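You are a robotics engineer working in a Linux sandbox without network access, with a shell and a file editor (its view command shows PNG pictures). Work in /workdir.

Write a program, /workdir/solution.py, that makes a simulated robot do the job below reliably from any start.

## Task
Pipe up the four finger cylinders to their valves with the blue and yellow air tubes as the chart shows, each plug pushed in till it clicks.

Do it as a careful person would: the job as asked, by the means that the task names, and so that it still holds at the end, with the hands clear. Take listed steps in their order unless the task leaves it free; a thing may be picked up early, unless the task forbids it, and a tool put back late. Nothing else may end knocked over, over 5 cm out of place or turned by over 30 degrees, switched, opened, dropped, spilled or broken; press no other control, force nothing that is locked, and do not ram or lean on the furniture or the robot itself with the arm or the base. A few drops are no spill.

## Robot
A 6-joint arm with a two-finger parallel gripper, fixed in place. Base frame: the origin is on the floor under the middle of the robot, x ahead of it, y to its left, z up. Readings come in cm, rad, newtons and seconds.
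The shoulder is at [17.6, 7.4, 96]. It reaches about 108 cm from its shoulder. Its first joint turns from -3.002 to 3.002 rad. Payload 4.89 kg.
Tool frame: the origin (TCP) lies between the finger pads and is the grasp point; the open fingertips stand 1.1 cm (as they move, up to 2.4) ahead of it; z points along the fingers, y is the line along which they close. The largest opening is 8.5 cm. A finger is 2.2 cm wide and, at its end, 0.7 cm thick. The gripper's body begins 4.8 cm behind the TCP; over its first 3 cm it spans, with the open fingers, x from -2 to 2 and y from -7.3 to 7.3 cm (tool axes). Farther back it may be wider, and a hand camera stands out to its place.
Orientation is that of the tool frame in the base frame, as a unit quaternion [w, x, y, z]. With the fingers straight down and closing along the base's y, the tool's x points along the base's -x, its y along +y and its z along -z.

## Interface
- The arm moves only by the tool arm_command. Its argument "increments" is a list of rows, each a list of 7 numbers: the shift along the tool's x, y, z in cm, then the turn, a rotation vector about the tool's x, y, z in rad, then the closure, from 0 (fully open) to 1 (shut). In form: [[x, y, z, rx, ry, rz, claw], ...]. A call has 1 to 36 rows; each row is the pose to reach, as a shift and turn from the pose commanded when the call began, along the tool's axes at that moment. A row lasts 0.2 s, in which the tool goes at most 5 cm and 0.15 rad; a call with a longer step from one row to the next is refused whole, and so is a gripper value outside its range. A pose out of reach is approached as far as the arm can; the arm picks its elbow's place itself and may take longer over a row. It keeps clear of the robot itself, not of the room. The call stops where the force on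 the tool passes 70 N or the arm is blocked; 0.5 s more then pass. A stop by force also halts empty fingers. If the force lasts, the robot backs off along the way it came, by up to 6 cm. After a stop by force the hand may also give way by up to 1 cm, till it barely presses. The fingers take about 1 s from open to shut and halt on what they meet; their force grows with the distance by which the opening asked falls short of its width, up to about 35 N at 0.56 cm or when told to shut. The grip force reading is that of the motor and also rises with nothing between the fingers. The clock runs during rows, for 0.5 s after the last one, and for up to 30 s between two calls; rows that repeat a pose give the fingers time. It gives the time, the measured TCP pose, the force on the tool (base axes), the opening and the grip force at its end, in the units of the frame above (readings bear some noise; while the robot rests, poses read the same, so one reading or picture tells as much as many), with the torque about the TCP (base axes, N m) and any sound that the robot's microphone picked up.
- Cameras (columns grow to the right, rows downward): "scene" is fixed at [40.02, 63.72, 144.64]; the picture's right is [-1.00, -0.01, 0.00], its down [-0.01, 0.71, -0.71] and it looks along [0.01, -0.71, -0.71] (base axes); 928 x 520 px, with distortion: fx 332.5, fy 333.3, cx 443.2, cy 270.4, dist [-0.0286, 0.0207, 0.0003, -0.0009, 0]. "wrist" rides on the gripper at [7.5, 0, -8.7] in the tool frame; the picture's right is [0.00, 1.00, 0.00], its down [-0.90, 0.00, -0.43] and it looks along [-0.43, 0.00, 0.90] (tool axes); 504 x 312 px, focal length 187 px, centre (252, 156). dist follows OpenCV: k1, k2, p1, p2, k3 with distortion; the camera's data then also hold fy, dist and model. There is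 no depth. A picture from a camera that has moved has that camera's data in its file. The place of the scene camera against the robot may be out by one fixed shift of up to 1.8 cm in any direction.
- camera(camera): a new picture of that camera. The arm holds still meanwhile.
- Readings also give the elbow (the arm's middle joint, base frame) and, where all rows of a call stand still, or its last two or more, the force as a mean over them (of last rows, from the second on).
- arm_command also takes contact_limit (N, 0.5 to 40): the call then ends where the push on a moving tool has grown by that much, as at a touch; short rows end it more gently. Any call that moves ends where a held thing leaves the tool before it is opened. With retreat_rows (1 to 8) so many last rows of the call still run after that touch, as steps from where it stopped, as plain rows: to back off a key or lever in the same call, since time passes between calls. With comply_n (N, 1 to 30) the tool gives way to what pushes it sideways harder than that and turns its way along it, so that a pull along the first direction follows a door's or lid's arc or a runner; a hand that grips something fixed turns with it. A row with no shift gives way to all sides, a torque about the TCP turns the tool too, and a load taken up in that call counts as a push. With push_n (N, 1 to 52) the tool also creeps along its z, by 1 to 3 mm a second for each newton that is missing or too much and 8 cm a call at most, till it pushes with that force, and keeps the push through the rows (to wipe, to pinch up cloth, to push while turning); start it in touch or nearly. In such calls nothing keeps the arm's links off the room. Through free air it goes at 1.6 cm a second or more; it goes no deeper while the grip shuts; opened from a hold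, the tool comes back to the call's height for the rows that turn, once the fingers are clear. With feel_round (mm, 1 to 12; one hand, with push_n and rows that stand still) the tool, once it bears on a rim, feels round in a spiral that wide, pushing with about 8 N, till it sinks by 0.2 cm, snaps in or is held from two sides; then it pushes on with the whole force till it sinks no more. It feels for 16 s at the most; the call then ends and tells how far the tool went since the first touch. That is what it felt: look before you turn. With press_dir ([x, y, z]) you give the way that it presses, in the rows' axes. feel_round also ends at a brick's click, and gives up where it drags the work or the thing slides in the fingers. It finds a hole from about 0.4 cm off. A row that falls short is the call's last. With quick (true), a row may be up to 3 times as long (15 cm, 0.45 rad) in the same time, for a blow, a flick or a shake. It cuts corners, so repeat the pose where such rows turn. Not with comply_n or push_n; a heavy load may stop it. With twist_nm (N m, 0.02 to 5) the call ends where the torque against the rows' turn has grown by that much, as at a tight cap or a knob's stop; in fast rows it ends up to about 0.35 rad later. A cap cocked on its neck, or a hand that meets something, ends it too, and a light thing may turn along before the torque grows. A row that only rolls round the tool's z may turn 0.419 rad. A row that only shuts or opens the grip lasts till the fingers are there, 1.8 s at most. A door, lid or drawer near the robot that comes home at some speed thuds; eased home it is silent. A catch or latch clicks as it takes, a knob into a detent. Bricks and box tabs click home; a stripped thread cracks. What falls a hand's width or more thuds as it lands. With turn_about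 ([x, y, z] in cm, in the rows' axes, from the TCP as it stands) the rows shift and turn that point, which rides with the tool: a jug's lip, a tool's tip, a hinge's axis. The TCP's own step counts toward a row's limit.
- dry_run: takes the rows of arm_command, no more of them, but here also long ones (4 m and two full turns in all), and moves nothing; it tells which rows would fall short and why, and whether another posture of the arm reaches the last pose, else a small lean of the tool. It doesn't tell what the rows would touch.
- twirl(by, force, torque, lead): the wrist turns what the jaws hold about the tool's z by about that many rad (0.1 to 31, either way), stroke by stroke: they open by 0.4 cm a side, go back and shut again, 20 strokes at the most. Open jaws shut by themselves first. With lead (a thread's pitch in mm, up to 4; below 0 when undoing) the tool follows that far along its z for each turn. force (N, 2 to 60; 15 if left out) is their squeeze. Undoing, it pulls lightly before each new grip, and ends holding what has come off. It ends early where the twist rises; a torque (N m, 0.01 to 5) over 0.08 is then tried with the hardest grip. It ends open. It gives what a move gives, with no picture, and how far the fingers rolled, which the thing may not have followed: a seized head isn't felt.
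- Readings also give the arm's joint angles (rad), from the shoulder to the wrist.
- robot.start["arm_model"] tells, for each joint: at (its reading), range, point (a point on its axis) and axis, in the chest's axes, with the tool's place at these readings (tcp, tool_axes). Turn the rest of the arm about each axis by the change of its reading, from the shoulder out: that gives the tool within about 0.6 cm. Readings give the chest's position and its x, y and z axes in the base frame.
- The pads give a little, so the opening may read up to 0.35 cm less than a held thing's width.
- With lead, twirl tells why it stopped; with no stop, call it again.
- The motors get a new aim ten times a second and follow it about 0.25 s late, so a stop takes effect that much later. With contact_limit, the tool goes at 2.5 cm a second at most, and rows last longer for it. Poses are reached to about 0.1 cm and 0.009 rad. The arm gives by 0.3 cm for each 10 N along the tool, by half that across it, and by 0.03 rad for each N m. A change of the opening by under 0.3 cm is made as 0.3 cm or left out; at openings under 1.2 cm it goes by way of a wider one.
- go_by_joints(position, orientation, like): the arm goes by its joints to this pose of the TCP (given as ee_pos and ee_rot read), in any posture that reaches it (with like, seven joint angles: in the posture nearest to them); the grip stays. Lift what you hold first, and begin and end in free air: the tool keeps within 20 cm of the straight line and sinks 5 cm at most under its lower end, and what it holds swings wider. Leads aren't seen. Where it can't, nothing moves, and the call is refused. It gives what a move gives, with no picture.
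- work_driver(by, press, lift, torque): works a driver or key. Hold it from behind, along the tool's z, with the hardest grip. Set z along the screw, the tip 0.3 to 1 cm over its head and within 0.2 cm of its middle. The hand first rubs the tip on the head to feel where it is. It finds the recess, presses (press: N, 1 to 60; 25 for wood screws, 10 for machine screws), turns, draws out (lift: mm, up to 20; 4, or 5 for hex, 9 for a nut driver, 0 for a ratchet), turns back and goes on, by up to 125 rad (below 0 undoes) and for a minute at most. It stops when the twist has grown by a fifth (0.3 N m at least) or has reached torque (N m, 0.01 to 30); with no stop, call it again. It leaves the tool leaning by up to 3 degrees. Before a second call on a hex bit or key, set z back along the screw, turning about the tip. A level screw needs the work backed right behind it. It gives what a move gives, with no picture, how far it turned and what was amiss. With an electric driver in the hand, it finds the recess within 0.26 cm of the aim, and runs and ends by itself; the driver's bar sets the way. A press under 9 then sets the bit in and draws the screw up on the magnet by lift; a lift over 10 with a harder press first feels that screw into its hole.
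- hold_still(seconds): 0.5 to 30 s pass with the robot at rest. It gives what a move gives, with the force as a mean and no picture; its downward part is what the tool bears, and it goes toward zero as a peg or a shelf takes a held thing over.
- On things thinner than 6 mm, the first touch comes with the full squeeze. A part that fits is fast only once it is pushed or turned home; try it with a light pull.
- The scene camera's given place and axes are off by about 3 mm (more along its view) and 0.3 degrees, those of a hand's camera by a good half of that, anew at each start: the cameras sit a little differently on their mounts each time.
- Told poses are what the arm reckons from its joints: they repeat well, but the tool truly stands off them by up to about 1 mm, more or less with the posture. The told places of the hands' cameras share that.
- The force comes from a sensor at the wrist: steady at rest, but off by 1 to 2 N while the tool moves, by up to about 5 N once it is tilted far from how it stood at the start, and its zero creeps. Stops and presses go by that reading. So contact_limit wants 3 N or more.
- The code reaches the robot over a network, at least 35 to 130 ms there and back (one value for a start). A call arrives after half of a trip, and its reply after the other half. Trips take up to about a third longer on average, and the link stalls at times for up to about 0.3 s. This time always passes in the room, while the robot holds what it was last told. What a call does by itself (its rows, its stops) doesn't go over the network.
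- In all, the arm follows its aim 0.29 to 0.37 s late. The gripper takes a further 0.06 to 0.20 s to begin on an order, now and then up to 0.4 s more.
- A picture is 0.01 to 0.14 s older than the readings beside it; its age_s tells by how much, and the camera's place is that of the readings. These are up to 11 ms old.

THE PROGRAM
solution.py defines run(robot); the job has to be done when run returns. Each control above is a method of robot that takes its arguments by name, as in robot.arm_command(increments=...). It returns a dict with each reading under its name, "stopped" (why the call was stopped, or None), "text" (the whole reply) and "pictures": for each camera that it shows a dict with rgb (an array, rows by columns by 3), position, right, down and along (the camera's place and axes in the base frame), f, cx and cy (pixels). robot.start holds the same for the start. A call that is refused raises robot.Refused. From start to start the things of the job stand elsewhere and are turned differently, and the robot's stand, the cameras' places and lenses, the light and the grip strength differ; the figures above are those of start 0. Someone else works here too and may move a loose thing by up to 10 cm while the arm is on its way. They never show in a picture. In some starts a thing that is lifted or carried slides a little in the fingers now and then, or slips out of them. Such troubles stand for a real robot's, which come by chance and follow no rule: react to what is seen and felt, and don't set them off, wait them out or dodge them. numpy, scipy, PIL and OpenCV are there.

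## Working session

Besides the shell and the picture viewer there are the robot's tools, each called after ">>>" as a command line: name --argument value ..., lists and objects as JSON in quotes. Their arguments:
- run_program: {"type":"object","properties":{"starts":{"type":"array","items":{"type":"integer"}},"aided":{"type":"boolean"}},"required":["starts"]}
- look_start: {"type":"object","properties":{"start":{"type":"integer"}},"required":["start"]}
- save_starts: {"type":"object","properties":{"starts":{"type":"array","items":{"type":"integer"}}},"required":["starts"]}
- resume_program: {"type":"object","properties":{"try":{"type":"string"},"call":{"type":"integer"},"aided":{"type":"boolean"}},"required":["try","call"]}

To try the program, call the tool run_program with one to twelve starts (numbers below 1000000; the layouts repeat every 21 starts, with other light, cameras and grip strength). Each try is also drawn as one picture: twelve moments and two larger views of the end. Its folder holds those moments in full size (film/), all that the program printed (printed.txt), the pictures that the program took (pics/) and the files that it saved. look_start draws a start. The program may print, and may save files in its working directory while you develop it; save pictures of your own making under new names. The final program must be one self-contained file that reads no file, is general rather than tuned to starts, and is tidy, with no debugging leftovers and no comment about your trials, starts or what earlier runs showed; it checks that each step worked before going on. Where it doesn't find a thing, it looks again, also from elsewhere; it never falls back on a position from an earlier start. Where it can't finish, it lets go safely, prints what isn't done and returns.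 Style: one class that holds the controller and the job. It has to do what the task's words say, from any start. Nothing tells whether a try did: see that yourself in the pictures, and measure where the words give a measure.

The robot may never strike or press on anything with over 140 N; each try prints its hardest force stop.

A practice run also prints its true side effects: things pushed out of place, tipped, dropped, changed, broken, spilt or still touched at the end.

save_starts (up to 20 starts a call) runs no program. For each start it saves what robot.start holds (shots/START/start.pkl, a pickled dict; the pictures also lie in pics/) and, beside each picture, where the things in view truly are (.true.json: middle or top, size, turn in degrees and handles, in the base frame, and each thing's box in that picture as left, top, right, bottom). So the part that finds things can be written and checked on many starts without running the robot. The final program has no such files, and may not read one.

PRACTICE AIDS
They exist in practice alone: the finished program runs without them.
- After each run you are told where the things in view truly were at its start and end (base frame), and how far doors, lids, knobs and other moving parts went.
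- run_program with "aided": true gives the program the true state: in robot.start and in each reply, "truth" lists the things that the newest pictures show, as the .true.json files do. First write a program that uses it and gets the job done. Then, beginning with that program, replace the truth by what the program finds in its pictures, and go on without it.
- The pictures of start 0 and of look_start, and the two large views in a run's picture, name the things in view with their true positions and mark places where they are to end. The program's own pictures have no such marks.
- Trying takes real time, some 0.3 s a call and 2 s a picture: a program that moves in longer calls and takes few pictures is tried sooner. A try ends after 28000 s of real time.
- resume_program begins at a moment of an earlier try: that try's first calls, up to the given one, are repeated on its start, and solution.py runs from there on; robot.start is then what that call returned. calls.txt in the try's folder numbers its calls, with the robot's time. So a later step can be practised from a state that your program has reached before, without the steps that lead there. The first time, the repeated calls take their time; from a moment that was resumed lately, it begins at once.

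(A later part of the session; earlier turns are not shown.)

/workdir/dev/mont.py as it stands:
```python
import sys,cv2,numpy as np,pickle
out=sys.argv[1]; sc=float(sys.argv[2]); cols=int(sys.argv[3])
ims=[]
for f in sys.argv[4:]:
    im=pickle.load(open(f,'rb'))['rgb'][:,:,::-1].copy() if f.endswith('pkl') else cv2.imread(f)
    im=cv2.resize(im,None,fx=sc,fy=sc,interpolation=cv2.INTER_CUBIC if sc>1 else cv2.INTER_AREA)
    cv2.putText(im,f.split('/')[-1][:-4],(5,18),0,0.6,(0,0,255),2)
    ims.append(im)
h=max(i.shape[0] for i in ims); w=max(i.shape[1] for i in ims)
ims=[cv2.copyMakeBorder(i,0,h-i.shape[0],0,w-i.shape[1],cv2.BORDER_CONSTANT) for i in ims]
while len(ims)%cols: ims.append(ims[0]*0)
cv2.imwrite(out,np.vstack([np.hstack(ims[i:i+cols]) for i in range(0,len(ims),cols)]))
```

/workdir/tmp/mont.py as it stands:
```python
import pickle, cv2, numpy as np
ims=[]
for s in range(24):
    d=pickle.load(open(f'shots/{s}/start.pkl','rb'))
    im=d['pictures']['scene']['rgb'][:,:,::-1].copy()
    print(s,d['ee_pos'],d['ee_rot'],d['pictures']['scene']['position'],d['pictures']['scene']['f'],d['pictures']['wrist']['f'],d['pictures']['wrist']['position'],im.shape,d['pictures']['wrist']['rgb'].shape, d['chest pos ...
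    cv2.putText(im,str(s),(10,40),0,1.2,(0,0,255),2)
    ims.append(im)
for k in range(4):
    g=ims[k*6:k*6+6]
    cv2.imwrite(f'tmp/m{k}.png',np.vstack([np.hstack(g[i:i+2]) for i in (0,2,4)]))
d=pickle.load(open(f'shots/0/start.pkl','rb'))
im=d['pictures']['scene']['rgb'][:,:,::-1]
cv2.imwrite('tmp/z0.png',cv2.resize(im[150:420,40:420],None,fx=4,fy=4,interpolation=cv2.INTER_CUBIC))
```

>>> run_program --starts '[0,1,2,3,4,7,8,9,14,16,18,20]'

```text
start 0: the program ran to its end; ended at 10 s after 8 calls; force stops 0; side effects: none; picture: runs/005_start0/film.png
truly, at the start (base frame, cm): blue air tube middle [63.2, 22.2, 74.3]; blue tube plug middle [62.9, 11.1, 74.7], turned 10.0 degrees; blue tube plug middle [67.1, 11.8, 74.7], turned 10.0 degrees; blue air tube middle [83.4, 20.9, 74.6]; blue tube plug middle [82.6, 9.2, 74.7], turned -3.0 degrees; blue tube plug middle [88.4, 11.5, 74.7], turned 17.0 degrees; blue air tube middle [79.7, -51.6, 74.3]; blue tube plug middle [73.5, -42.5, 74.7], turned 23.0 degrees; blue tube plug middle [77.3, -40.8, 74.7], turned 23.0 degrees; blue air tube middle [99.9, -42.3, 74.3]; blue tube plug middle [102.6, -31.6, 74.7], turned -25.0 degrees; blue tube plug middle [106.4, -33.4, 74.7], turned -25.0 degrees; yellow air tube middle [80.0, 18.7, 75.6]; yellow tube plug middle [73.8, 10.0, 74.7], turned 148.0 degrees; yellow tube plug middle [76.6, 8.4, 74.7], turned 165.0 degrees; yellow air tube middle [88.8, 24.2, 74.3]
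truly, at the end (base frame, cm): blue air tube middle [63.2, 22.2, 74.3]; blue tube plug middle [62.9, 11.1, 74.7], turned 10.0 degrees; blue tube plug middle [67.1, 11.8, 74.7], turned 10.0 degrees; blue air tube middle [83.4, 20.9, 74.6]; blue tube plug middle [82.6, 9.2, 74.7], turned -3.0 degrees; blue tube plug middle [88.4, 11.5, 74.7], turned 17.0 degrees; blue air tube middle [79.7, -51.6, 74.3]; blue tube plug middle [73.5, -42.5, 74.7], turned 23.0 degrees; blue tube plug middle [77.3, -40.8, 74.7], turned 23.0 degrees; blue air tube middle [99.9, -42.3, 74.3]; blue tube plug middle [102.6, -31.6, 74.7], turned -25.0 degrees; blue tube plug middle [106.4, -33.4, 74.7], turned -25.0 degrees; yellow air tube middle [80.0, 18.7, 75.6]; yellow tube plug middle [73.8, 10.0, 74.7], turned 148.0 degrees; yellow tube plug middle [76.6, 8.4, 74.7], turned 165.0 degrees; yellow air tube middle [88.8, 24.2, 74.3]
cmd 8 3.1 aim [ 62.  -8. 114.] at [61.98, -8.02, 113.96] F [0.1, 0.0, -0.5] T [-0.02, 0.02, 0.01] w 8.51 0.1 [] ["joints allow a turn about the tool's z of"]
pic 01 wrist
cmd 3 4.5 aim [ 66.  -8. 100.] at [65.96, -8.05, 99.93] F [0.1, -0.3, 0.3] T [0.02, 0.0, 0.02] w 8.51 0.0 [] ["joints allow a turn about the tool's z of"]
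pic 02 wrist
cmd 5 6.3 aim [66. 16. 97.] at [65.92, 16.02, 96.92] F [0.3, 0.3, 0.0] T [-0.02, 0.03, 0.0] w 8.51 0.0 [] ["joints allow a turn about the tool's z of"]
pic 03 wrist
cmd 10 9.9 aim [ 66. -32.  97.] at [65.97, -31.93, 96.98] F [0.4, 0.1, -0.3] T [-0.01, 0.05, 0.02] w 8.51 0.0 [] ["joints allow a turn about the tool's z of"]
pic 04 wrist

start 1: the program ran to its end; ended at 9 s after 8 calls; force stops 0; side effects: none; picture: runs/005_start1/film.png
truly, at the start (base frame, cm): blue air tube middle [48.1, 19.6, 74.3]; blue tube plug middle [48.1, 8.6, 74.7], turned 11.0 degrees; blue tube plug middle [52.2, 9.4, 74.7], turned 11.0 degrees; blue air tube middle [69.2, 19.3, 75.2]; blue tube plug middle [65.7, 9.6, 74.7], turned 154.0 degrees; blue tube plug middle [69.4, 8.4, 74.7], turned -174.0 degrees; blue air tube middle [60.5, -58.5, 74.4]; blue tube plug middle [57.6, -47.5, 74.7], turned 7.0 degrees; blue tube plug middle [61.8, -47.7, 74.7], turned 5.0 degrees; blue air tube middle [78.7, -56.9, 74.3]; blue tube plug middle [75.9, -46.1, 74.7], turned 4.0 degrees; blue tube plug middle [80.1, -45.9, 74.7], turned 4.0 degrees; yellow air tube middle [58.0, 13.3, 74.3]; yellow tube plug middle [56.4, 2.4, 74.7], turned 3.0 degrees; yellow tube plug middle [60.6, 2.6, 74.7], turned 3.0 degrees; yellow air tube middle [71.7, 13.6, 74.3]
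truly, at the end (base frame, cm): blue air tube middle [48.1, 19.6, 74.3]; blue tube plug middle [48.1, 8.6, 74.7], turned 11.0 degrees; blue tube plug middle [52.2, 9.4, 74.7], turned 11.0 degrees; blue air tube middle [69.2, 19.3, 75.2]; blue tube plug middle [65.7, 9.6, 74.7], turned 154.0 degrees; blue tube plug middle [69.4, 8.4, 74.7], turned -174.0 degrees; blue air tube middle [60.5, -58.5, 74.4]; blue tube plug middle [57.6, -47.5, 74.7], turned 7.0 degrees; blue tube plug middle [61.8, -47.7, 74.7], turned 5.0 degrees; blue air tube middle [78.7, -56.9, 74.3]; blue tube plug middle [75.9, -46.1, 74.7], turned 4.0 degrees; blue tube plug middle [80.1, -45.9, 74.7], turned 4.0 degrees; yellow air tube middle [58.0, 13.3, 74.3]; yellow tube plug middle [56.4, 2.4, 74.7], turned 3.0 degrees; yellow tube plug middle [60.6, 2.6, 74.7], turned 3.0 degrees; yellow air tube middle [71.7, 13.6, 74.3]
cmd 7 2.3 aim [ 62.  -8. 114.] at [61.95, -7.94, 113.93] F [0.0, 0.0, -0.4] T [-0.01, -0.02, 0.0] w 8.53 0.1 [] ["joints allow a turn about the tool's z of"]
pic 01 wrist
cmd 3 3.7 aim [ 66.  -8. 100.] at [65.98, -7.98, 100.0] F [0.1, -0.6, -0.9] T [0.09, 0.0, -0.01] w 8.53 0.1 [] ["joints allow a turn about the tool's z of"]
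pic 02 wrist
cmd 5 5.8 aim [66. 16. 97.] at [65.97, 16.05, 96.97] F [-0.5, -0.3, -0.2] T [0.05, -0.09, -0.01] w 8.53 0.0 [] ["joints allow a turn about the tool's z of"]
pic 03 wrist
cmd 10 8.6 aim [ 66. -32.  97.] at [66.01, -32.01, 96.98] F [-0.4, -0.6, -0.6] T [0.07, -0.07, -0.01] w 8.53 0.0 [] ["joints allow a turn about the tool's z of"]
pic 04 wrist

start 2: the program ran to its end; ended at 10 s after 8 calls; force stops 0; side effects: none; picture: runs/005_start2/film.png
truly, at the start (base frame, cm): blue air tube middle [52.1, 29.3, 74.3]; blue tube plug middle [49.9, 18.5, 74.7], turned 0.0 degrees; blue tube plug middle [54.1, 18.4, 74.7], turned 0.0 degrees; blue air tube middle [68.7, 29.0, 74.3]; blue tube plug middle [67.1, 18.0, 74.7], turned 3.0 degrees; blue tube plug middle [71.3, 18.2, 74.7], turned 3.0 degrees; blue air tube middle [60.6, -42.3, 74.3]; blue tube plug middle [58.7, -31.4, 74.7], turned -1.0 degrees; blue tube plug middle [62.9, -31.5, 74.7], turned -1.0 degrees; blue air tube middle [75.7, -44.1, 74.4]; blue tube plug middle [77.8, -34.0, 74.7], turned -118.0 degrees; blue tube plug middle [81.4, -33.9, 74.7], turned -18.0 degrees; yellow air tube middle [62.3, 33.0, 74.3]; yellow tube plug middle [55.6, 24.3, 74.7], turned -27.0 degrees; yellow tube plug middle [59.3, 22.4, 74.7], turned -27.0 degrees; yellow air tube middle [86.4, 31.7, 74.3]
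truly, at the end (base frame, cm): blue air tube middle [52.1, 29.3, 74.3]; blue tube plug middle [49.9, 18.5, 74.7], turned 0.0 degrees; blue tube plug middle [54.1, 18.4, 74.7], turned 0.0 degrees; blue air tube middle [68.7, 29.0, 74.3]; blue tube plug middle [67.1, 18.0, 74.7], turned 3.0 degrees; blue tube plug middle [71.3, 18.2, 74.7], turned 3.0 degrees; blue air tube middle [60.6, -42.3, 74.3]; blue tube plug middle [58.7, -31.4, 74.7], turned -1.0 degrees; blue tube plug middle [62.9, -31.5, 74.7], turned -1.0 degrees; blue air tube middle [75.7, -44.1, 74.4]; blue tube plug middle [77.8, -34.0, 74.7], turned -118.0 degrees; blue tube plug middle [81.4, -33.9, 74.7], turned -18.0 degrees; yellow air tube middle [62.3, 33.0, 74.3]; yellow tube plug middle [55.6, 24.3, 74.7], turned -27.0 degrees; yellow tube plug middle [59.3, 22.4, 74.7], turned -27.0 degrees; yellow air tube middle [86.4, 31.7, 74.3]
cmd 7 2.2 aim [ 62.  -8. 114.] at [61.99, -7.95, 113.98] F [0.1, 0.3, 0.0] T [-0.04, 0.02, 0.0] w 8.51 0.1 [] ["joints allow a turn about the tool's z of"]
pic 01 wrist
cmd 3 3.5 aim [ 66.  -8. 100.] at [66.0, -7.97, 100.02] F [0.5, 0.3, -0.1] T [-0.04, 0.08, 0.02] w 8.51 0.2 [] ["joints allow a turn about the tool's z of"]
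pic 02 wrist
cmd 5 6.1 aim [66. 16. 97.] at [66.02, 15.92, 97.04] F [0.4, -0.2, -0.5] T [0.04, 0.06, 0.0] w 8.51 0.1 [] ["joints allow a turn about the tool's z of"]
pic 03 wrist
cmd 10 9.7 aim [ 66. -32.  97.] at [66.11, -31.99, 97.07] F [0.8, 0.1, 0.0] T [0.0, 0.12, 0.01] w 8.51 0.0 [] ["joints allow a turn about the tool's z of"]
pic 04 wrist

start 3: the program ran to its end; ended at 10 s after 8 calls; force stops 0; side effects: none; picture: runs/005_start3/film.png
truly, at the start (base frame, cm): blue air tube middle [58.5, 27.2, 74.3]; blue tube plug middle [59.0, 16.2, 74.7], turned 14.0 degrees; blue tube plug middle [63.1, 17.2, 74.7], turned 14.0 degrees; blue air tube middle [79.0, 32.7, 74.5]; blue tube plug middle [76.2, 22.8, 74.7], turned -17.0 degrees; blue tube plug middle [77.6, 21.5, 74.7], turned -34.0 degrees; blue air tube middle [66.7, -41.3, 74.3]; blue tube plug middle [67.3, -30.3, 74.7], turned -14.0 degrees; blue tube plug middle [71.4, -31.1, 74.7], turned -15.0 degrees; blue air tube middle [87.4, -40.0, 74.3]; blue tube plug middle [87.6, -28.9, 74.7], turned -12.0 degrees; blue tube plug middle [91.7, -29.8, 74.7], turned -12.0 degrees; yellow air tube middle [73.4, 33.2, 74.4]; yellow tube plug middle [66.3, 24.6, 74.7], turned -23.0 degrees; yellow tube plug middle [70.1, 22.8, 74.7], turned -30.0 degrees; yellow air tube middle [83.1, 32.1, 74.4]
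truly, at the end (base frame, cm): blue air tube middle [58.5, 27.2, 74.3]; blue tube plug middle [59.0, 16.2, 74.7], turned 14.0 degrees; blue tube plug middle [63.1, 17.2, 74.7], turned 14.0 degrees; blue air tube middle [79.0, 32.7, 74.5]; blue tube plug middle [76.2, 22.8, 74.7], turned -17.0 degrees; blue tube plug middle [77.6, 21.5, 74.7], turned -34.0 degrees; blue air tube middle [66.7, -41.3, 74.3]; blue tube plug middle [67.3, -30.3, 74.7], turned -14.0 degrees; blue tube plug middle [71.4, -31.1, 74.7], turned -15.0 degrees; blue air tube middle [87.4, -40.0, 74.3]; blue tube plug middle [87.6, -28.9, 74.7], turned -12.0 degrees; blue tube plug middle [91.7, -29.8, 74.7], turned -12.0 degrees; yellow air tube middle [73.4, 33.2, 74.4]; yellow tube plug middle [66.3, 24.6, 74.7], turned -23.0 degrees; yellow tube plug middle [70.1, 22.8, 74.7], turned -30.0 degrees; yellow air tube middle [83.1, 32.1, 74.4]
cmd 4 1.5 aim [ 62.  -8. 114.] at [61.99, -7.98, 113.96] F [0.4, 0.3, -0.3] T [-0.04, 0.07, 0.0] w 8.51 0.1 [] ["joints allow a turn about the tool's z of"]
pic 01 wrist
cmd 3 3.0 aim [ 66.  -8. 100.] at [66.01, -7.95, 100.0] F [0.2, 0.0, -0.1] T [-0.02, 0.02, 0.0] w 8.51 0.0 [] ["joints allow a turn about the tool's z of"]
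pic 02 wrist
cmd 5 5.7 aim [66. 16. 97.] at [66.04, 15.96, 97.09] F [-0.3, 0.2, -0.2] T [-0.02, -0.01, -0.01] w 8.51 0.0 [] ["joints allow a turn about the tool's z of"]
pic 03 wrist
cmd 10 9.4 aim [ 66. -32.  97.] at [66.01, -31.95, 97.05] F [0.2, 0.5, -0.3] T [-0.09, 0.05, 0.02] w 8.51 0.0 [] ["joints allow a turn about the tool's z of"]
pic 04 wrist

start 4: the program ran to its end; ended at 9 s after 8 calls; force stops 0; side effects: none; picture: runs/005_start4/film.png
truly, at the start (base frame, cm): blue air tube middle [49.3, 27.0, 74.2]; blue tube plug middle [53.0, 16.6, 74.7], turned 19.0 degrees; blue tube plug middle [56.6, 18.8, 74.7], turned 36.0 degrees; blue air tube middle [76.4, 29.6, 74.4]; blue tube plug middle [71.6, 19.6, 74.7], turned -24.0 degrees; blue tube plug middle [75.7, 18.7, 74.7], turned -15.0 degrees; blue air tube middle [61.9, -50.3, 74.3]; blue tube plug middle [62.3, -39.3, 74.7], turned -13.0 degrees; blue tube plug middle [66.4, -40.2, 74.7], turned -12.0 degrees; blue air tube middle [86.5, -47.9, 74.3]; blue tube plug middle [85.0, -36.9, 74.7], turned -3.0 degrees; blue tube plug middle [89.2, -37.2, 74.7], turned -3.0 degrees; yellow air tube middle [73.6, 24.5, 74.3]; yellow tube plug middle [67.2, 15.7, 74.7], turned -21.0 degrees; yellow tube plug middle [70.8, 13.6, 74.7], turned -26.0 degrees; yellow air tube middle [85.6, 23.8, 74.3]
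truly, at the end (base frame, cm): blue air tube middle [49.3, 27.0, 74.2]; blue tube plug middle [53.0, 16.6, 74.7], turned 19.0 degrees; blue tube plug middle [56.6, 18.8, 74.7], turned 36.0 degrees; blue air tube middle [76.4, 29.6, 74.4]; blue tube plug middle [71.6, 19.6, 74.7], turned -24.0 degrees; blue tube plug middle [75.7, 18.7, 74.7], turned -15.0 degrees; blue air tube middle [61.9, -50.3, 74.3]; blue tube plug middle [62.3, -39.3, 74.7], turned -13.0 degrees; blue tube plug middle [66.4, -40.2, 74.7], turned -12.0 degrees; blue air tube middle [86.5, -47.9, 74.3]; blue tube plug middle [85.0, -36.9, 74.7], turned -3.0 degrees; blue tube plug middle [89.2, -37.2, 74.7], turned -3.0 degrees; yellow air tube middle [73.6, 24.5, 74.3]; yellow tube plug middle [67.2, 15.7, 74.7], turned -21.0 degrees; yellow tube plug middle [70.8, 13.6, 74.7], turned -26.0 degrees; yellow air tube middle [85.6, 23.8, 74.3]
cmd 9 2.6 aim [ 62.  -8. 114.] at [62.0, -7.94, 114.04] F [-0.1, -0.1, -0.3] T [0.02, -0.02, 0.0] w 8.53 0.0 [] ["joints allow a turn about the tool's z of"]
pic 01 wrist
cmd 3 4.1 aim [ 66.  -8. 100.] at [66.01, -8.0, 99.99] F [0.1, 0.2, 0.2] T [-0.04, 0.02, 0.01] w 8.53 0.0 [] ["joints allow a turn about the tool's z of"]
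pic 02 wrist
cmd 5 6.0 aim [66. 16. 97.] at [66.05, 16.01, 97.02] F [1.0, 0.1, -0.9] T [-0.02, 0.16, 0.0] w 8.53 0.0 [] ["joints allow a turn about the tool's z of"]
pic 03 wrist
cmd 10 8.9 aim [ 66. -32.  97.] at [65.96, -32.05, 97.07] F [0.1, 0.7, -0.3] T [-0.12, 0.04, 0.01] w 8.53 0.0 [] ["joints allow a turn about the tool's z of"]
pic 04 wrist

start 7: the program ran to its end; ended at 8 s after 8 calls; force stops 0; side effects: none; picture: runs/005_start7/film.png
truly, at the start (base frame, cm): blue air tube middle [63.7, 23.8, 74.3]; blue tube plug middle [64.8, 12.9, 74.7], turned 17.0 degrees; blue tube plug middle [68.8, 14.1, 74.7], turned 17.0 degrees; blue air tube middle [84.7, 22.5, 74.3]; blue tube plug middle [82.2, 11.7, 74.7], turned -2.0 degrees; blue tube plug middle [86.4, 11.5, 74.7], turned -2.0 degrees; blue air tube middle [75.0, -43.3, 74.3]; blue tube plug middle [73.3, -32.4, 74.7], turned -3.0 degrees; blue tube plug middle [77.5, -32.6, 74.7], turned -3.0 degrees; blue air tube middle [93.0, -44.6, 74.3]; blue tube plug middle [93.3, -33.5, 74.7], turned -12.0 degrees; blue tube plug middle [97.4, -34.4, 74.7], turned -12.0 degrees; yellow air tube middle [78.7, 24.9, 74.3]; yellow tube plug middle [74.4, 14.7, 74.7], turned -12.0 degrees; yellow tube plug middle [78.5, 13.8, 74.7], turned -12.0 degrees; yellow air tube middle [94.8, 27.2, 74.3]
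truly, at the end (base frame, cm): blue air tube middle [63.7, 23.8, 74.3]; blue tube plug middle [64.8, 12.9, 74.7], turned 17.0 degrees; blue tube plug middle [68.8, 14.1, 74.7], turned 17.0 degrees; blue air tube middle [84.7, 22.5, 74.3]; blue tube plug middle [82.2, 11.7, 74.7], turned -2.0 degrees; blue tube plug middle [86.4, 11.5, 74.7], turned -2.0 degrees; blue air tube middle [75.0, -43.3, 74.3]; blue tube plug middle [73.3, -32.4, 74.7], turned -3.0 degrees; blue tube plug middle [77.5, -32.6, 74.7], turned -3.0 degrees; blue air tube middle [93.0, -44.6, 74.3]; blue tube plug middle [93.3, -33.5, 74.7], turned -12.0 degrees; blue tube plug middle [97.4, -34.4, 74.7], turned -12.0 degrees; yellow air tube middle [78.7, 24.9, 74.3]; yellow tube plug middle [74.4, 14.7, 74.7], turned -12.0 degrees; yellow tube plug middle [78.5, 13.8, 74.7], turned -12.0 degrees; yellow air tube middle [94.8, 27.2, 74.3]
cmd 4 1.6 aim [ 62.  -8. 114.] at [61.96, -8.02, 113.97] F [-0.2, 0.1, -0.4] T [-0.02, -0.02, -0.02] w 8.52 0.1 [] ["joints allow a turn about the tool's z of"]
pic 01 wrist
cmd 3 3.0 aim [ 66.  -8. 100.] at [66.0, -7.97, 99.99] F [-0.1, 0.6, 0.1] T [-0.07, -0.03, 0.03] w 8.52 0.2 [] ["joints allow a turn about the tool's z of"]
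pic 02 wrist
cmd 5 5.0 aim [66. 16. 97.] at [66.01, 16.04, 97.02] F [-0.7, 0.3, 0.0] T [-0.05, -0.11, -0.01] w 8.52 0.1 [] ["joints allow a turn about the tool's z of"]
pic 03 wrist
cmd 10 8.1 aim [ 66. -32.  97.] at [66.02, -32.03, 96.97] F [0.0, 0.7, -0.1] T [-0.1, 0.02, 0.02] w 8.52 0.0 [] ["joints allow a turn about the tool's z of"]
pic 04 wrist

start 8: the program ran to its end; ended at 10 s after 8 calls; force stops 0; side effects: none; picture: runs/005_start8/film.png
truly, at the start (base frame, cm): blue air tube middle [52.8, 22.6, 74.3]; blue tube plug middle [52.9, 11.6, 74.7], turned 12.0 degrees; blue tube plug middle [57.0, 12.4, 74.7], turned 12.0 degrees; blue air tube middle [69.5, 24.0, 74.3]; blue tube plug middle [70.8, 12.4, 74.7], turned 19.0 degrees; blue tube plug middle [74.7, 15.0, 74.7], turned 10.0 degrees; blue air tube middle [66.7, -52.6, 74.3]; blue tube plug middle [62.2, -42.4, 74.7], turned 13.0 degrees; blue tube plug middle [66.3, -41.5, 74.7], turned 13.0 degrees; blue air tube middle [83.1, -52.9, 74.3]; blue tube plug middle [80.0, -42.2, 74.7], turned 6.0 degrees; blue tube plug middle [84.2, -41.9, 74.7], turned 6.0 degrees; yellow air tube middle [65.7, 24.1, 74.5]; yellow tube plug middle [58.6, 15.8, 74.7], turned -26.0 degrees; yellow tube plug middle [65.3, 12.3, 74.7], turned -52.0 degrees; yellow air tube middle [90.3, 19.8, 74.3]
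truly, at the end (base frame, cm): blue air tube middle [52.8, 22.6, 74.3]; blue tube plug middle [52.9, 11.6, 74.7], turned 12.0 degrees; blue tube plug middle [57.0, 12.4, 74.7], turned 12.0 degrees; blue air tube middle [69.5, 24.0, 74.3]; blue tube plug middle [70.8, 12.4, 74.7], turned 19.0 degrees; blue tube plug middle [74.7, 15.0, 74.7], turned 10.0 degrees; blue air tube middle [66.7, -52.6, 74.3]; blue tube plug middle [62.2, -42.4, 74.7], turned 13.0 degrees; blue tube plug middle [66.3, -41.5, 74.7], turned 13.0 degrees; blue air tube middle [83.1, -52.9, 74.3]; blue tube plug middle [80.0, -42.2, 74.7], turned 6.0 degrees; blue tube plug middle [84.2, -41.9, 74.7], turned 6.0 degrees; yellow air tube middle [65.7, 24.1, 74.5]; yellow tube plug middle [58.6, 15.8, 74.7], turned -26.0 degrees; yellow tube plug middle [65.3, 12.3, 74.7], turned -52.0 degrees; yellow air tube middle [90.3, 19.8, 74.3]
cmd 8 2.3 aim [ 62.  -8. 114.] at [61.99, -8.03, 113.97] F [-0.1, 0.3, -0.3] T [-0.08, -0.04, 0.01] w 8.51 0.1 [] ["joints allow a turn about the tool's z of"]
pic 01 wrist
cmd 3 3.7 aim [ 66.  -8. 100.] at [66.02, -7.96, 100.01] F [0.4, -0.4, -0.2] T [0.04, 0.06, 0.01] w 8.51 0.1 [] ["joints allow a turn about the tool's z of"]
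pic 02 wrist
cmd 5 6.4 aim [66. 16. 97.] at [66.02, 15.96, 96.99] F [-0.1, -0.7, 0.0] T [0.1, -0.01, 0.01] w 8.51 0.1 [] ["joints allow a turn about the tool's z of"]
pic 03 wrist
cmd 10 10.0 aim [ 66. -32.  97.] at [66.02, -31.98, 96.98] F [-0.1, -0.3, 0.2] T [0.06, -0.02, 0.0] w 8.51 0.1 [] ["joints allow a turn about the tool's z of"]
pic 04 wrist

start 9: the program ran to its end; ended at 10 s after 8 calls; force stops 0; side effects: none; picture: runs/005_start9/film.png
truly, at the start (base frame, cm): blue air tube middle [59.4, 29.0, 74.3]; blue tube plug middle [55.0, 18.8, 74.7], turned -12.0 degrees; blue tube plug middle [59.1, 17.9, 74.7], turned -12.0 degrees; blue air tube middle [72.1, 31.0, 74.3]; blue tube plug middle [72.5, 20.6, 74.7], turned 14.0 degrees; blue tube plug middle [75.5, 20.2, 74.7], turned 12.0 degrees; blue air tube middle [63.7, -38.7, 74.4]; blue tube plug middle [61.9, -28.0, 74.7], turned 2.0 degrees; blue tube plug middle [65.5, -27.7, 74.7], turned -1.0 degrees; blue air tube middle [77.5, -39.5, 74.3]; blue tube plug middle [80.6, -28.9, 74.7], turned -27.0 degrees; blue tube plug middle [84.4, -30.9, 74.7], turned -27.0 degrees; yellow air tube middle [62.2, 29.3, 74.7]; yellow tube plug middle [61.8, 18.8, 74.8], turned -101.0 degrees; yellow tube plug middle [66.0, 19.2, 74.7], turned -155.0 degrees; yellow air tube middle [81.6, 30.3, 74.3]
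truly, at the end (base frame, cm): blue air tube middle [59.4, 29.0, 74.3]; blue tube plug middle [55.0, 18.8, 74.7], turned -12.0 degrees; blue tube plug middle [59.1, 17.9, 74.7], turned -12.0 degrees; blue air tube middle [72.1, 31.0, 74.3]; blue tube plug middle [72.5, 20.6, 74.7], turned 14.0 degrees; blue tube plug middle [75.5, 20.2, 74.7], turned 12.0 degrees; blue air tube middle [63.7, -38.7, 74.4]; blue tube plug middle [61.9, -28.0, 74.7], turned 2.0 degrees; blue tube plug middle [65.5, -27.7, 74.7], turned -1.0 degrees; blue air tube middle [77.5, -39.5, 74.3]; blue tube plug middle [80.6, -28.9, 74.7], turned -27.0 degrees; blue tube plug middle [84.4, -30.9, 74.7], turned -27.0 degrees; yellow air tube middle [62.2, 29.3, 74.7]; yellow tube plug middle [61.8, 18.8, 74.8], turned -101.0 degrees; yellow tube plug middle [66.0, 19.2, 74.7], turned -155.0 degrees; yellow air tube middle [81.6, 30.3, 74.3]
cmd 7 2.1 aim [ 62.  -8. 114.] at [62.0, -8.0, 113.99] F [-0.1, -0.5, -0.1] T [0.07, -0.01, -0.01] w 8.52 0.0 [] ["joints allow a turn about the tool's z of"]
pic 01 wrist
cmd 3 3.5 aim [ 66.  -8. 100.] at [66.05, -7.95, 100.01] F [0.0, -0.7, 0.5] T [0.09, -0.05, -0.02] w 8.52 0.1 [] ["joints allow a turn about the tool's z of"]
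pic 02 wrist
cmd 5 6.2 aim [66. 16. 97.] at [66.01, 15.92, 96.98] F [0.0, -0.5, 0.3] T [0.05, -0.02, -0.02] w 8.52 0.0 [] ["joints allow a turn about the tool's z of"]
pic 03 wrist
cmd 10 10.0 aim [ 66. -32.  97.] at [66.06, -31.94, 96.99] F [0.0, -0.1, 0.0] T [0.01, -0.01, 0.0] w 8.52 0.0 [] ["joints allow a turn about the tool's z of"]
pic 04 wrist

start 14: the program ran to its end; ended at 9 s after 8 calls; force stops 0; side effects: none; picture: runs/005_start14/film.png
truly, at the start (base frame, cm): blue air tube middle [64.2, 30.5, 74.3]; blue tube plug middle [60.2, 20.3, 74.7], turned -10.0 degrees; blue tube plug middle [64.3, 19.5, 74.7], turned -10.0 degrees; blue air tube middle [80.2, 25.0, 74.4]; blue tube plug middle [76.5, 14.7, 74.7], turned -5.0 degrees; blue tube plug middle [80.6, 13.9, 74.7], turned -135.0 degrees; blue air tube middle [68.4, -47.9, 74.3]; blue tube plug middle [68.1, -36.8, 74.7], turned -9.0 degrees; blue tube plug middle [72.2, -37.5, 74.7], turned -9.0 degrees; blue air tube middle [89.8, -49.5, 74.3]; blue tube plug middle [85.7, -39.2, 74.7], turned 11.0 degrees; blue tube plug middle [89.9, -38.5, 74.7], turned 11.0 degrees; yellow air tube middle [68.1, 23.6, 74.3]; yellow tube plug middle [64.8, 12.8, 74.7], turned 3.0 degrees; yellow tube plug middle [69.0, 12.9, 74.7], turned 2.0 degrees; yellow air tube middle [82.5, 23.2, 74.6]
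truly, at the end (base frame, cm): blue air tube middle [64.2, 30.5, 74.3]; blue tube plug middle [60.2, 20.3, 74.7], turned -10.0 degrees; blue tube plug middle [64.3, 19.5, 74.7], turned -10.0 degrees; blue air tube middle [80.2, 25.0, 74.4]; blue tube plug middle [76.5, 14.7, 74.7], turned -5.0 degrees; blue tube plug middle [80.6, 13.9, 74.7], turned -135.0 degrees; blue air tube middle [68.4, -47.9, 74.3]; blue tube plug middle [68.1, -36.8, 74.7], turned -9.0 degrees; blue tube plug middle [72.2, -37.5, 74.7], turned -9.0 degrees; blue air tube middle [89.8, -49.5, 74.3]; blue tube plug middle [85.7, -39.2, 74.7], turned 11.0 degrees; blue tube plug middle [89.9, -38.5, 74.7], turned 11.0 degrees; yellow air tube middle [68.1, 23.6, 74.3]; yellow tube plug middle [64.8, 12.8, 74.7], turned 3.0 degrees; yellow tube plug middle [69.0, 12.9, 74.7], turned 2.0 degrees; yellow air tube middle [82.5, 23.2, 74.6]
cmd 3 1.3 aim [ 62.  -8. 114.] at [61.99, -7.98, 114.03] F [0.6, -0.4, -0.1] T [0.06, 0.08, -0.01] w 8.52 0.2 [] ["joints allow a turn about the tool's z of"]
pic 01 wrist
cmd 3 2.8 aim [ 66.  -8. 100.] at [65.99, -7.98, 100.02] F [0.9, 0.5, 0.6] T [-0.06, 0.1, 0.02] w 8.52 0.0 [] ["joints allow a turn about the tool's z of"]
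pic 02 wrist
cmd 5 5.5 aim [66. 16. 97.] at [66.01, 15.92, 97.07] F [0.7, -0.1, -0.4] T [0.0, 0.11, 0.0] w 8.52 0.0 [] ["joints allow a turn about the tool's z of"]
pic 03 wrist
cmd 10 9.3 aim [ 66. -32.  97.] at [66.02, -31.93, 97.03] F [1.0, 0.1, 0.1] T [-0.02, 0.15, 0.0] w 8.52 0.1 [] ["joints allow a turn about the tool's z of"]
pic 04 wrist

start 16: the program ran to its end; ended at 10 s after 8 calls; force stops 0; side effects: none; picture: runs/005_start16/film.png
truly, at the start (base frame, cm): blue air tube middle [51.6, 20.0, 74.3]; blue tube plug middle [50.0, 9.1, 74.7], turned 3.0 degrees; blue tube plug middle [54.2, 9.3, 74.7], turned 3.0 degrees; blue air tube middle [64.9, 17.4, 74.3]; blue tube plug middle [67.1, 6.5, 74.7], turned 23.0 degrees; blue tube plug middle [70.9, 8.1, 74.7], turned 22.0 degrees; blue air tube middle [58.0, -49.9, 74.3]; blue tube plug middle [58.6, -38.9, 74.7], turned -14.0 degrees; blue tube plug middle [62.7, -39.9, 74.7], turned -14.0 degrees; blue air tube middle [83.7, -50.3, 74.3]; blue tube plug middle [79.0, -40.2, 74.7], turned 14.0 degrees; blue tube plug middle [83.1, -39.2, 74.7], turned 14.0 degrees; yellow air tube middle [58.4, 17.6, 74.3]; yellow tube plug middle [57.6, 6.6, 74.7], turned 6.0 degrees; yellow tube plug middle [61.8, 7.0, 74.7], turned 8.0 degrees; yellow air tube middle [77.5, 21.0, 74.3]
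truly, at the end (base frame, cm): blue air tube middle [51.6, 20.0, 74.3]; blue tube plug middle [50.0, 9.1, 74.7], turned 3.0 degrees; blue tube plug middle [54.2, 9.3, 74.7], turned 3.0 degrees; blue air tube middle [64.9, 17.4, 74.3]; blue tube plug middle [67.1, 6.5, 74.7], turned 23.0 degrees; blue tube plug middle [70.9, 8.1, 74.7], turned 22.0 degrees; blue air tube middle [58.0, -49.9, 74.3]; blue tube plug middle [58.6, -38.9, 74.7], turned -14.0 degrees; blue tube plug middle [62.7, -39.9, 74.7], turned -14.0 degrees; blue air tube middle [83.7, -50.3, 74.3]; blue tube plug middle [79.0, -40.2, 74.7], turned 14.0 degrees; blue tube plug middle [83.1, -39.2, 74.7], turned 14.0 degrees; yellow air tube middle [58.4, 17.6, 74.3]; yellow tube plug middle [57.6, 6.6, 74.7], turned 6.0 degrees; yellow tube plug middle [61.8, 7.0, 74.7], turned 8.0 degrees; yellow air tube middle [77.5, 21.0, 74.3]
cmd 4 1.7 aim [ 62.  -8. 114.] at [62.0, -7.98, 114.0] F [0.2, -0.5, 0.1] T [0.07, 0.02, 0.01] w 8.5 0.0 [] ["joints allow a turn about the tool's z of"]
pic 01 wrist
cmd 3 3.2 aim [ 66.  -8. 100.] at [65.99, -8.01, 99.98] F [-0.1, 0.3, -0.2] T [-0.03, -0.01, 0.02] w 8.5 0.0 [] ["joints allow a turn about the tool's z of"]
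pic 02 wrist
cmd 5 6.0 aim [66. 16. 97.] at [66.0, 15.93, 96.98] F [-0.5, 0.5, -0.4] T [-0.07, -0.08, 0.01] w 8.5 0.1 [] ["joints allow a turn about the tool's z of"]
pic 03 wrist
cmd 10 9.8 aim [ 66. -32.  97.] at [66.05, -32.0, 97.02] F [0.0, 0.5, -0.4] T [-0.07, -0.01, 0.01] w 8.5 0.1 [] ["joints allow a turn about the tool's z of"]
pic 04 wrist

start 18: the program ran to its end; ended at 9 s after 8 calls; force stops 0; side effects: none; picture: runs/005_start18/film.png
truly, at the start (base frame, cm): blue air tube middle [61.1, 31.7, 74.3]; blue tube plug middle [58.3, 21.0, 74.7], turned -4.0 degrees; blue tube plug middle [62.4, 20.7, 74.7], turned -4.0 degrees; blue air tube middle [81.5, 29.9, 74.3]; blue tube plug middle [76.9, 19.9, 74.7], turned -14.0 degrees; blue tube plug middle [80.9, 18.9, 74.7], turned -14.0 degrees; blue air tube middle [66.7, -43.1, 74.4]; blue tube plug middle [67.2, -32.1, 74.7], turned -104.0 degrees; blue tube plug middle [71.5, -33.0, 74.7], turned -12.0 degrees; blue air tube middle [87.2, -44.5, 74.3]; blue tube plug middle [84.4, -33.8, 74.7], turned 4.0 degrees; blue tube plug middle [88.6, -33.5, 74.7], turned 4.0 degrees; yellow air tube middle [67.1, 34.5, 74.3]; yellow tube plug middle [68.0, 23.5, 74.7], turned 16.0 degrees; yellow tube plug middle [72.1, 24.6, 74.7], turned 16.0 degrees; yellow air tube middle [92.1, 32.4, 74.3]
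truly, at the end (base frame, cm): blue air tube middle [61.1, 31.7, 74.3]; blue tube plug middle [58.3, 21.0, 74.7], turned -4.0 degrees; blue tube plug middle [62.4, 20.7, 74.7], turned -4.0 degrees; blue air tube middle [81.5, 29.9, 74.3]; blue tube plug middle [76.9, 19.9, 74.7], turned -14.0 degrees; blue tube plug middle [80.9, 18.9, 74.7], turned -14.0 degrees; blue air tube middle [66.7, -43.1, 74.4]; blue tube plug middle [67.2, -32.1, 74.7], turned -104.0 degrees; blue tube plug middle [71.5, -33.0, 74.7], turned -12.0 degrees; blue air tube middle [87.2, -44.5, 74.3]; blue tube plug middle [84.4, -33.8, 74.7], turned 4.0 degrees; blue tube plug middle [88.6, -33.5, 74.7], turned 4.0 degrees; yellow air tube middle [67.1, 34.5, 74.3]; yellow tube plug middle [68.0, 23.5, 74.7], turned 16.0 degrees; yellow tube plug middle [72.1, 24.6, 74.7], turned 16.0 degrees; yellow air tube middle [92.1, 32.4, 74.3]
cmd 5 1.6 aim [ 62.  -8. 114.] at [61.99, -8.0, 114.01] F [0.1, 0.7, 0.5] T [-0.1, 0.02, -0.01] w 8.51 0.0 [] ["joints allow a turn about the tool's z of"]
pic 01 wrist
cmd 3 2.9 aim [ 66.  -8. 100.] at [66.06, -7.96, 100.0] F [1.0, 0.5, -0.2] T [-0.05, 0.15, 0.01] w 8.51 0.1 [] ["joints allow a turn about the tool's z of"]
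pic 02 wrist
cmd 5 5.4 aim [66. 16. 97.] at [66.0, 15.97, 96.99] F [0.6, 0.4, 0.2] T [-0.05, 0.07, 0.01] w 8.51 0.1 [] ["joints allow a turn about the tool's z of"]
pic 03 wrist
cmd 10 9.0 aim [ 66. -32.  97.] at [66.07, -31.86, 97.04] F [0.2, 0.5, 0.2] T [-0.05, 0.02, 0.01] w 8.51 0.1 [] ["joints allow a turn about the tool's z of"]
pic 04 wrist

start 20: the program ran to its end; ended at 9 s after 8 calls; force stops 0; side effects: none; picture: runs/005_start20/film.png
truly, at the start (base frame, cm): blue air tube middle [63.9, 19.8, 74.3]; blue tube plug middle [57.6, 10.2, 74.7], turned -23.0 degrees; blue tube plug middle [61.6, 9.6, 74.7], turned -30.0 degrees; blue air tube middle [74.6, 20.7, 74.4]; blue tube plug middle [75.8, 9.7, 74.7], turned 17.0 degrees; blue tube plug middle [79.7, 10.9, 74.7], turned 21.0 degrees; blue air tube middle [73.9, -53.6, 74.4]; blue tube plug middle [68.3, -44.0, 74.7], turned -44.0 degrees; blue tube plug middle [72.4, -42.6, 74.7], turned -69.0 degrees; blue air tube middle [83.4, -50.8, 74.3]; blue tube plug middle [84.4, -39.7, 74.7], turned -16.0 degrees; blue tube plug middle [88.4, -40.9, 74.7], turned -16.0 degrees; yellow air tube middle [72.2, 22.6, 75.5]; yellow tube plug middle [68.6, 12.7, 74.7], turned -20.0 degrees; yellow tube plug middle [71.8, 11.6, 74.7], turned -5.0 degrees; yellow air tube middle [81.9, 25.0, 74.3]
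truly, at the end (base frame, cm): blue air tube middle [63.9, 19.8, 74.3]; blue tube plug middle [57.6, 10.2, 74.7], turned -23.0 degrees; blue tube plug middle [61.6, 9.6, 74.7], turned -30.0 degrees; blue air tube middle [74.6, 20.7, 74.4]; blue tube plug middle [75.8, 9.7, 74.7], turned 17.0 degrees; blue tube plug middle [79.7, 10.9, 74.7], turned 21.0 degrees; blue air tube middle [73.9, -53.6, 74.4]; blue tube plug middle [68.3, -44.0, 74.7], turned -44.0 degrees; blue tube plug middle [72.4, -42.6, 74.7], turned -69.0 degrees; blue air tube middle [83.4, -50.8, 74.3]; blue tube plug middle [84.4, -39.7, 74.7], turned -16.0 degrees; blue tube plug middle [88.4, -40.9, 74.7], turned -16.0 degrees; yellow air tube middle [72.2, 22.6, 75.5]; yellow tube plug middle [68.6, 12.7, 74.7], turned -20.0 degrees; yellow tube plug middle [71.8, 11.6, 74.7], turned -5.0 degrees; yellow air tube middle [81.9, 25.0, 74.3]
cmd 9 2.5 aim [ 62.  -8. 114.] at [62.02, -8.05, 114.0] F [-0.5, -0.2, -0.1] T [-0.01, -0.07, 0.0] w 8.52 0.0 [] ["joints allow a turn about the tool's z of"]
pic 01 wrist
cmd 3 4.0 aim [ 66.  -8. 100.] at [65.99, -8.01, 99.95] F [-0.4, -1.0, 0.3] T [0.12, -0.07, -0.02] w 8.52 0.1 [] ["joints allow a turn about the tool's z of"]
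pic 02 wrist
cmd 5 6.0 aim [66. 16. 97.] at [65.98, 16.01, 96.92] F [-0.2, -1.3, -0.3] T [0.17, -0.03, -0.04] w 8.52 0.1 [] ["joints allow a turn about the tool's z of"]
pic 03 wrist
cmd 10 8.8 aim [ 66. -32.  97.] at [65.93, -32.04, 97.02] F [0.1, -0.8, 0.0] T [0.09, 0.02, -0.03] w 8.52 0.2 [] ["joints allow a turn about the tool's z of"]
pic 04 wrist
```

```bash
cd /workdir; ls runs; python3 dev/mont.py tmp/a.png 1.0 4 runs/00[5-9]*/v_01_wrist.pkl runs/01*/v_01_wrist.pkl runs/00[5-9]*/v_03_wrist.pkl runs/01*/v_03_wrist.pkl
```

```text
003_start11
004_start11
005_start0
005_start1
005_start14
005_start16
005_start18
005_start2
005_start20
005_start3
005_start4
005_start7
005_start8
005_start9Traceback (most recent call last):
  File "/workdir/dev/mont.py", line 5, in <module>
    im=pickle.load(open(f,'rb'))['rgb'][:,:,::-1].copy() if f.endswith('pkl') else cv2.imread(f)
                   ~~~~^^^^^^^^
FileNotFoundError: [Errno 2] No such file or directory: 'runs/01*/v_01_wrist.pkl'
```

View /workdir/tmp/a.png

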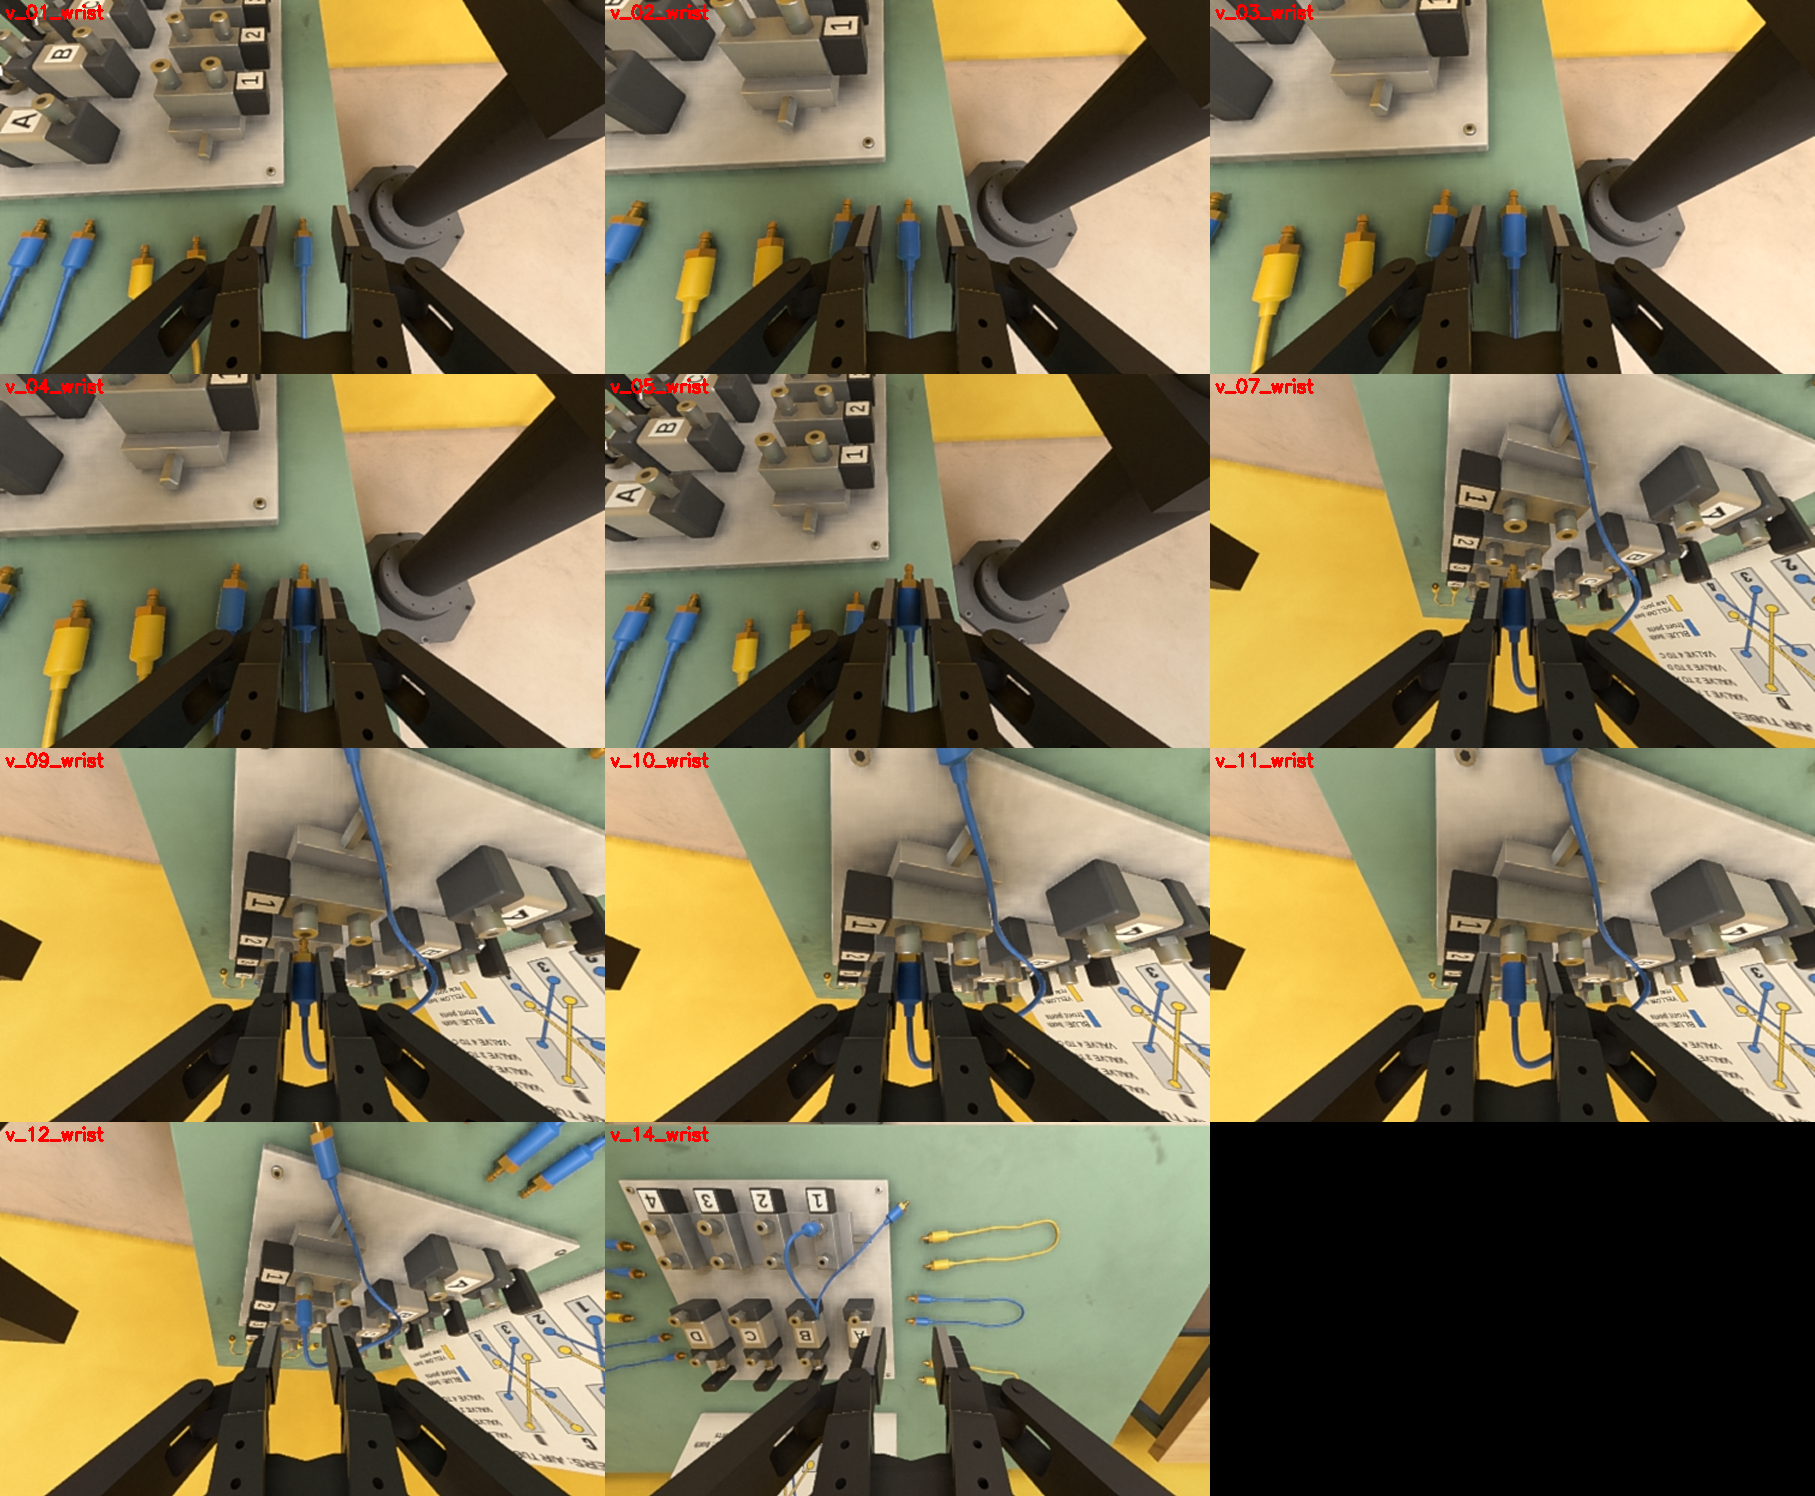

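```bash
cd /workdir; python3 dev/mont.py tmp/a.png 0.95 4 runs/005*/v_01_wrist.pkl runs/005*/v_03_wrist.pkl
```

```text
(no output)
```

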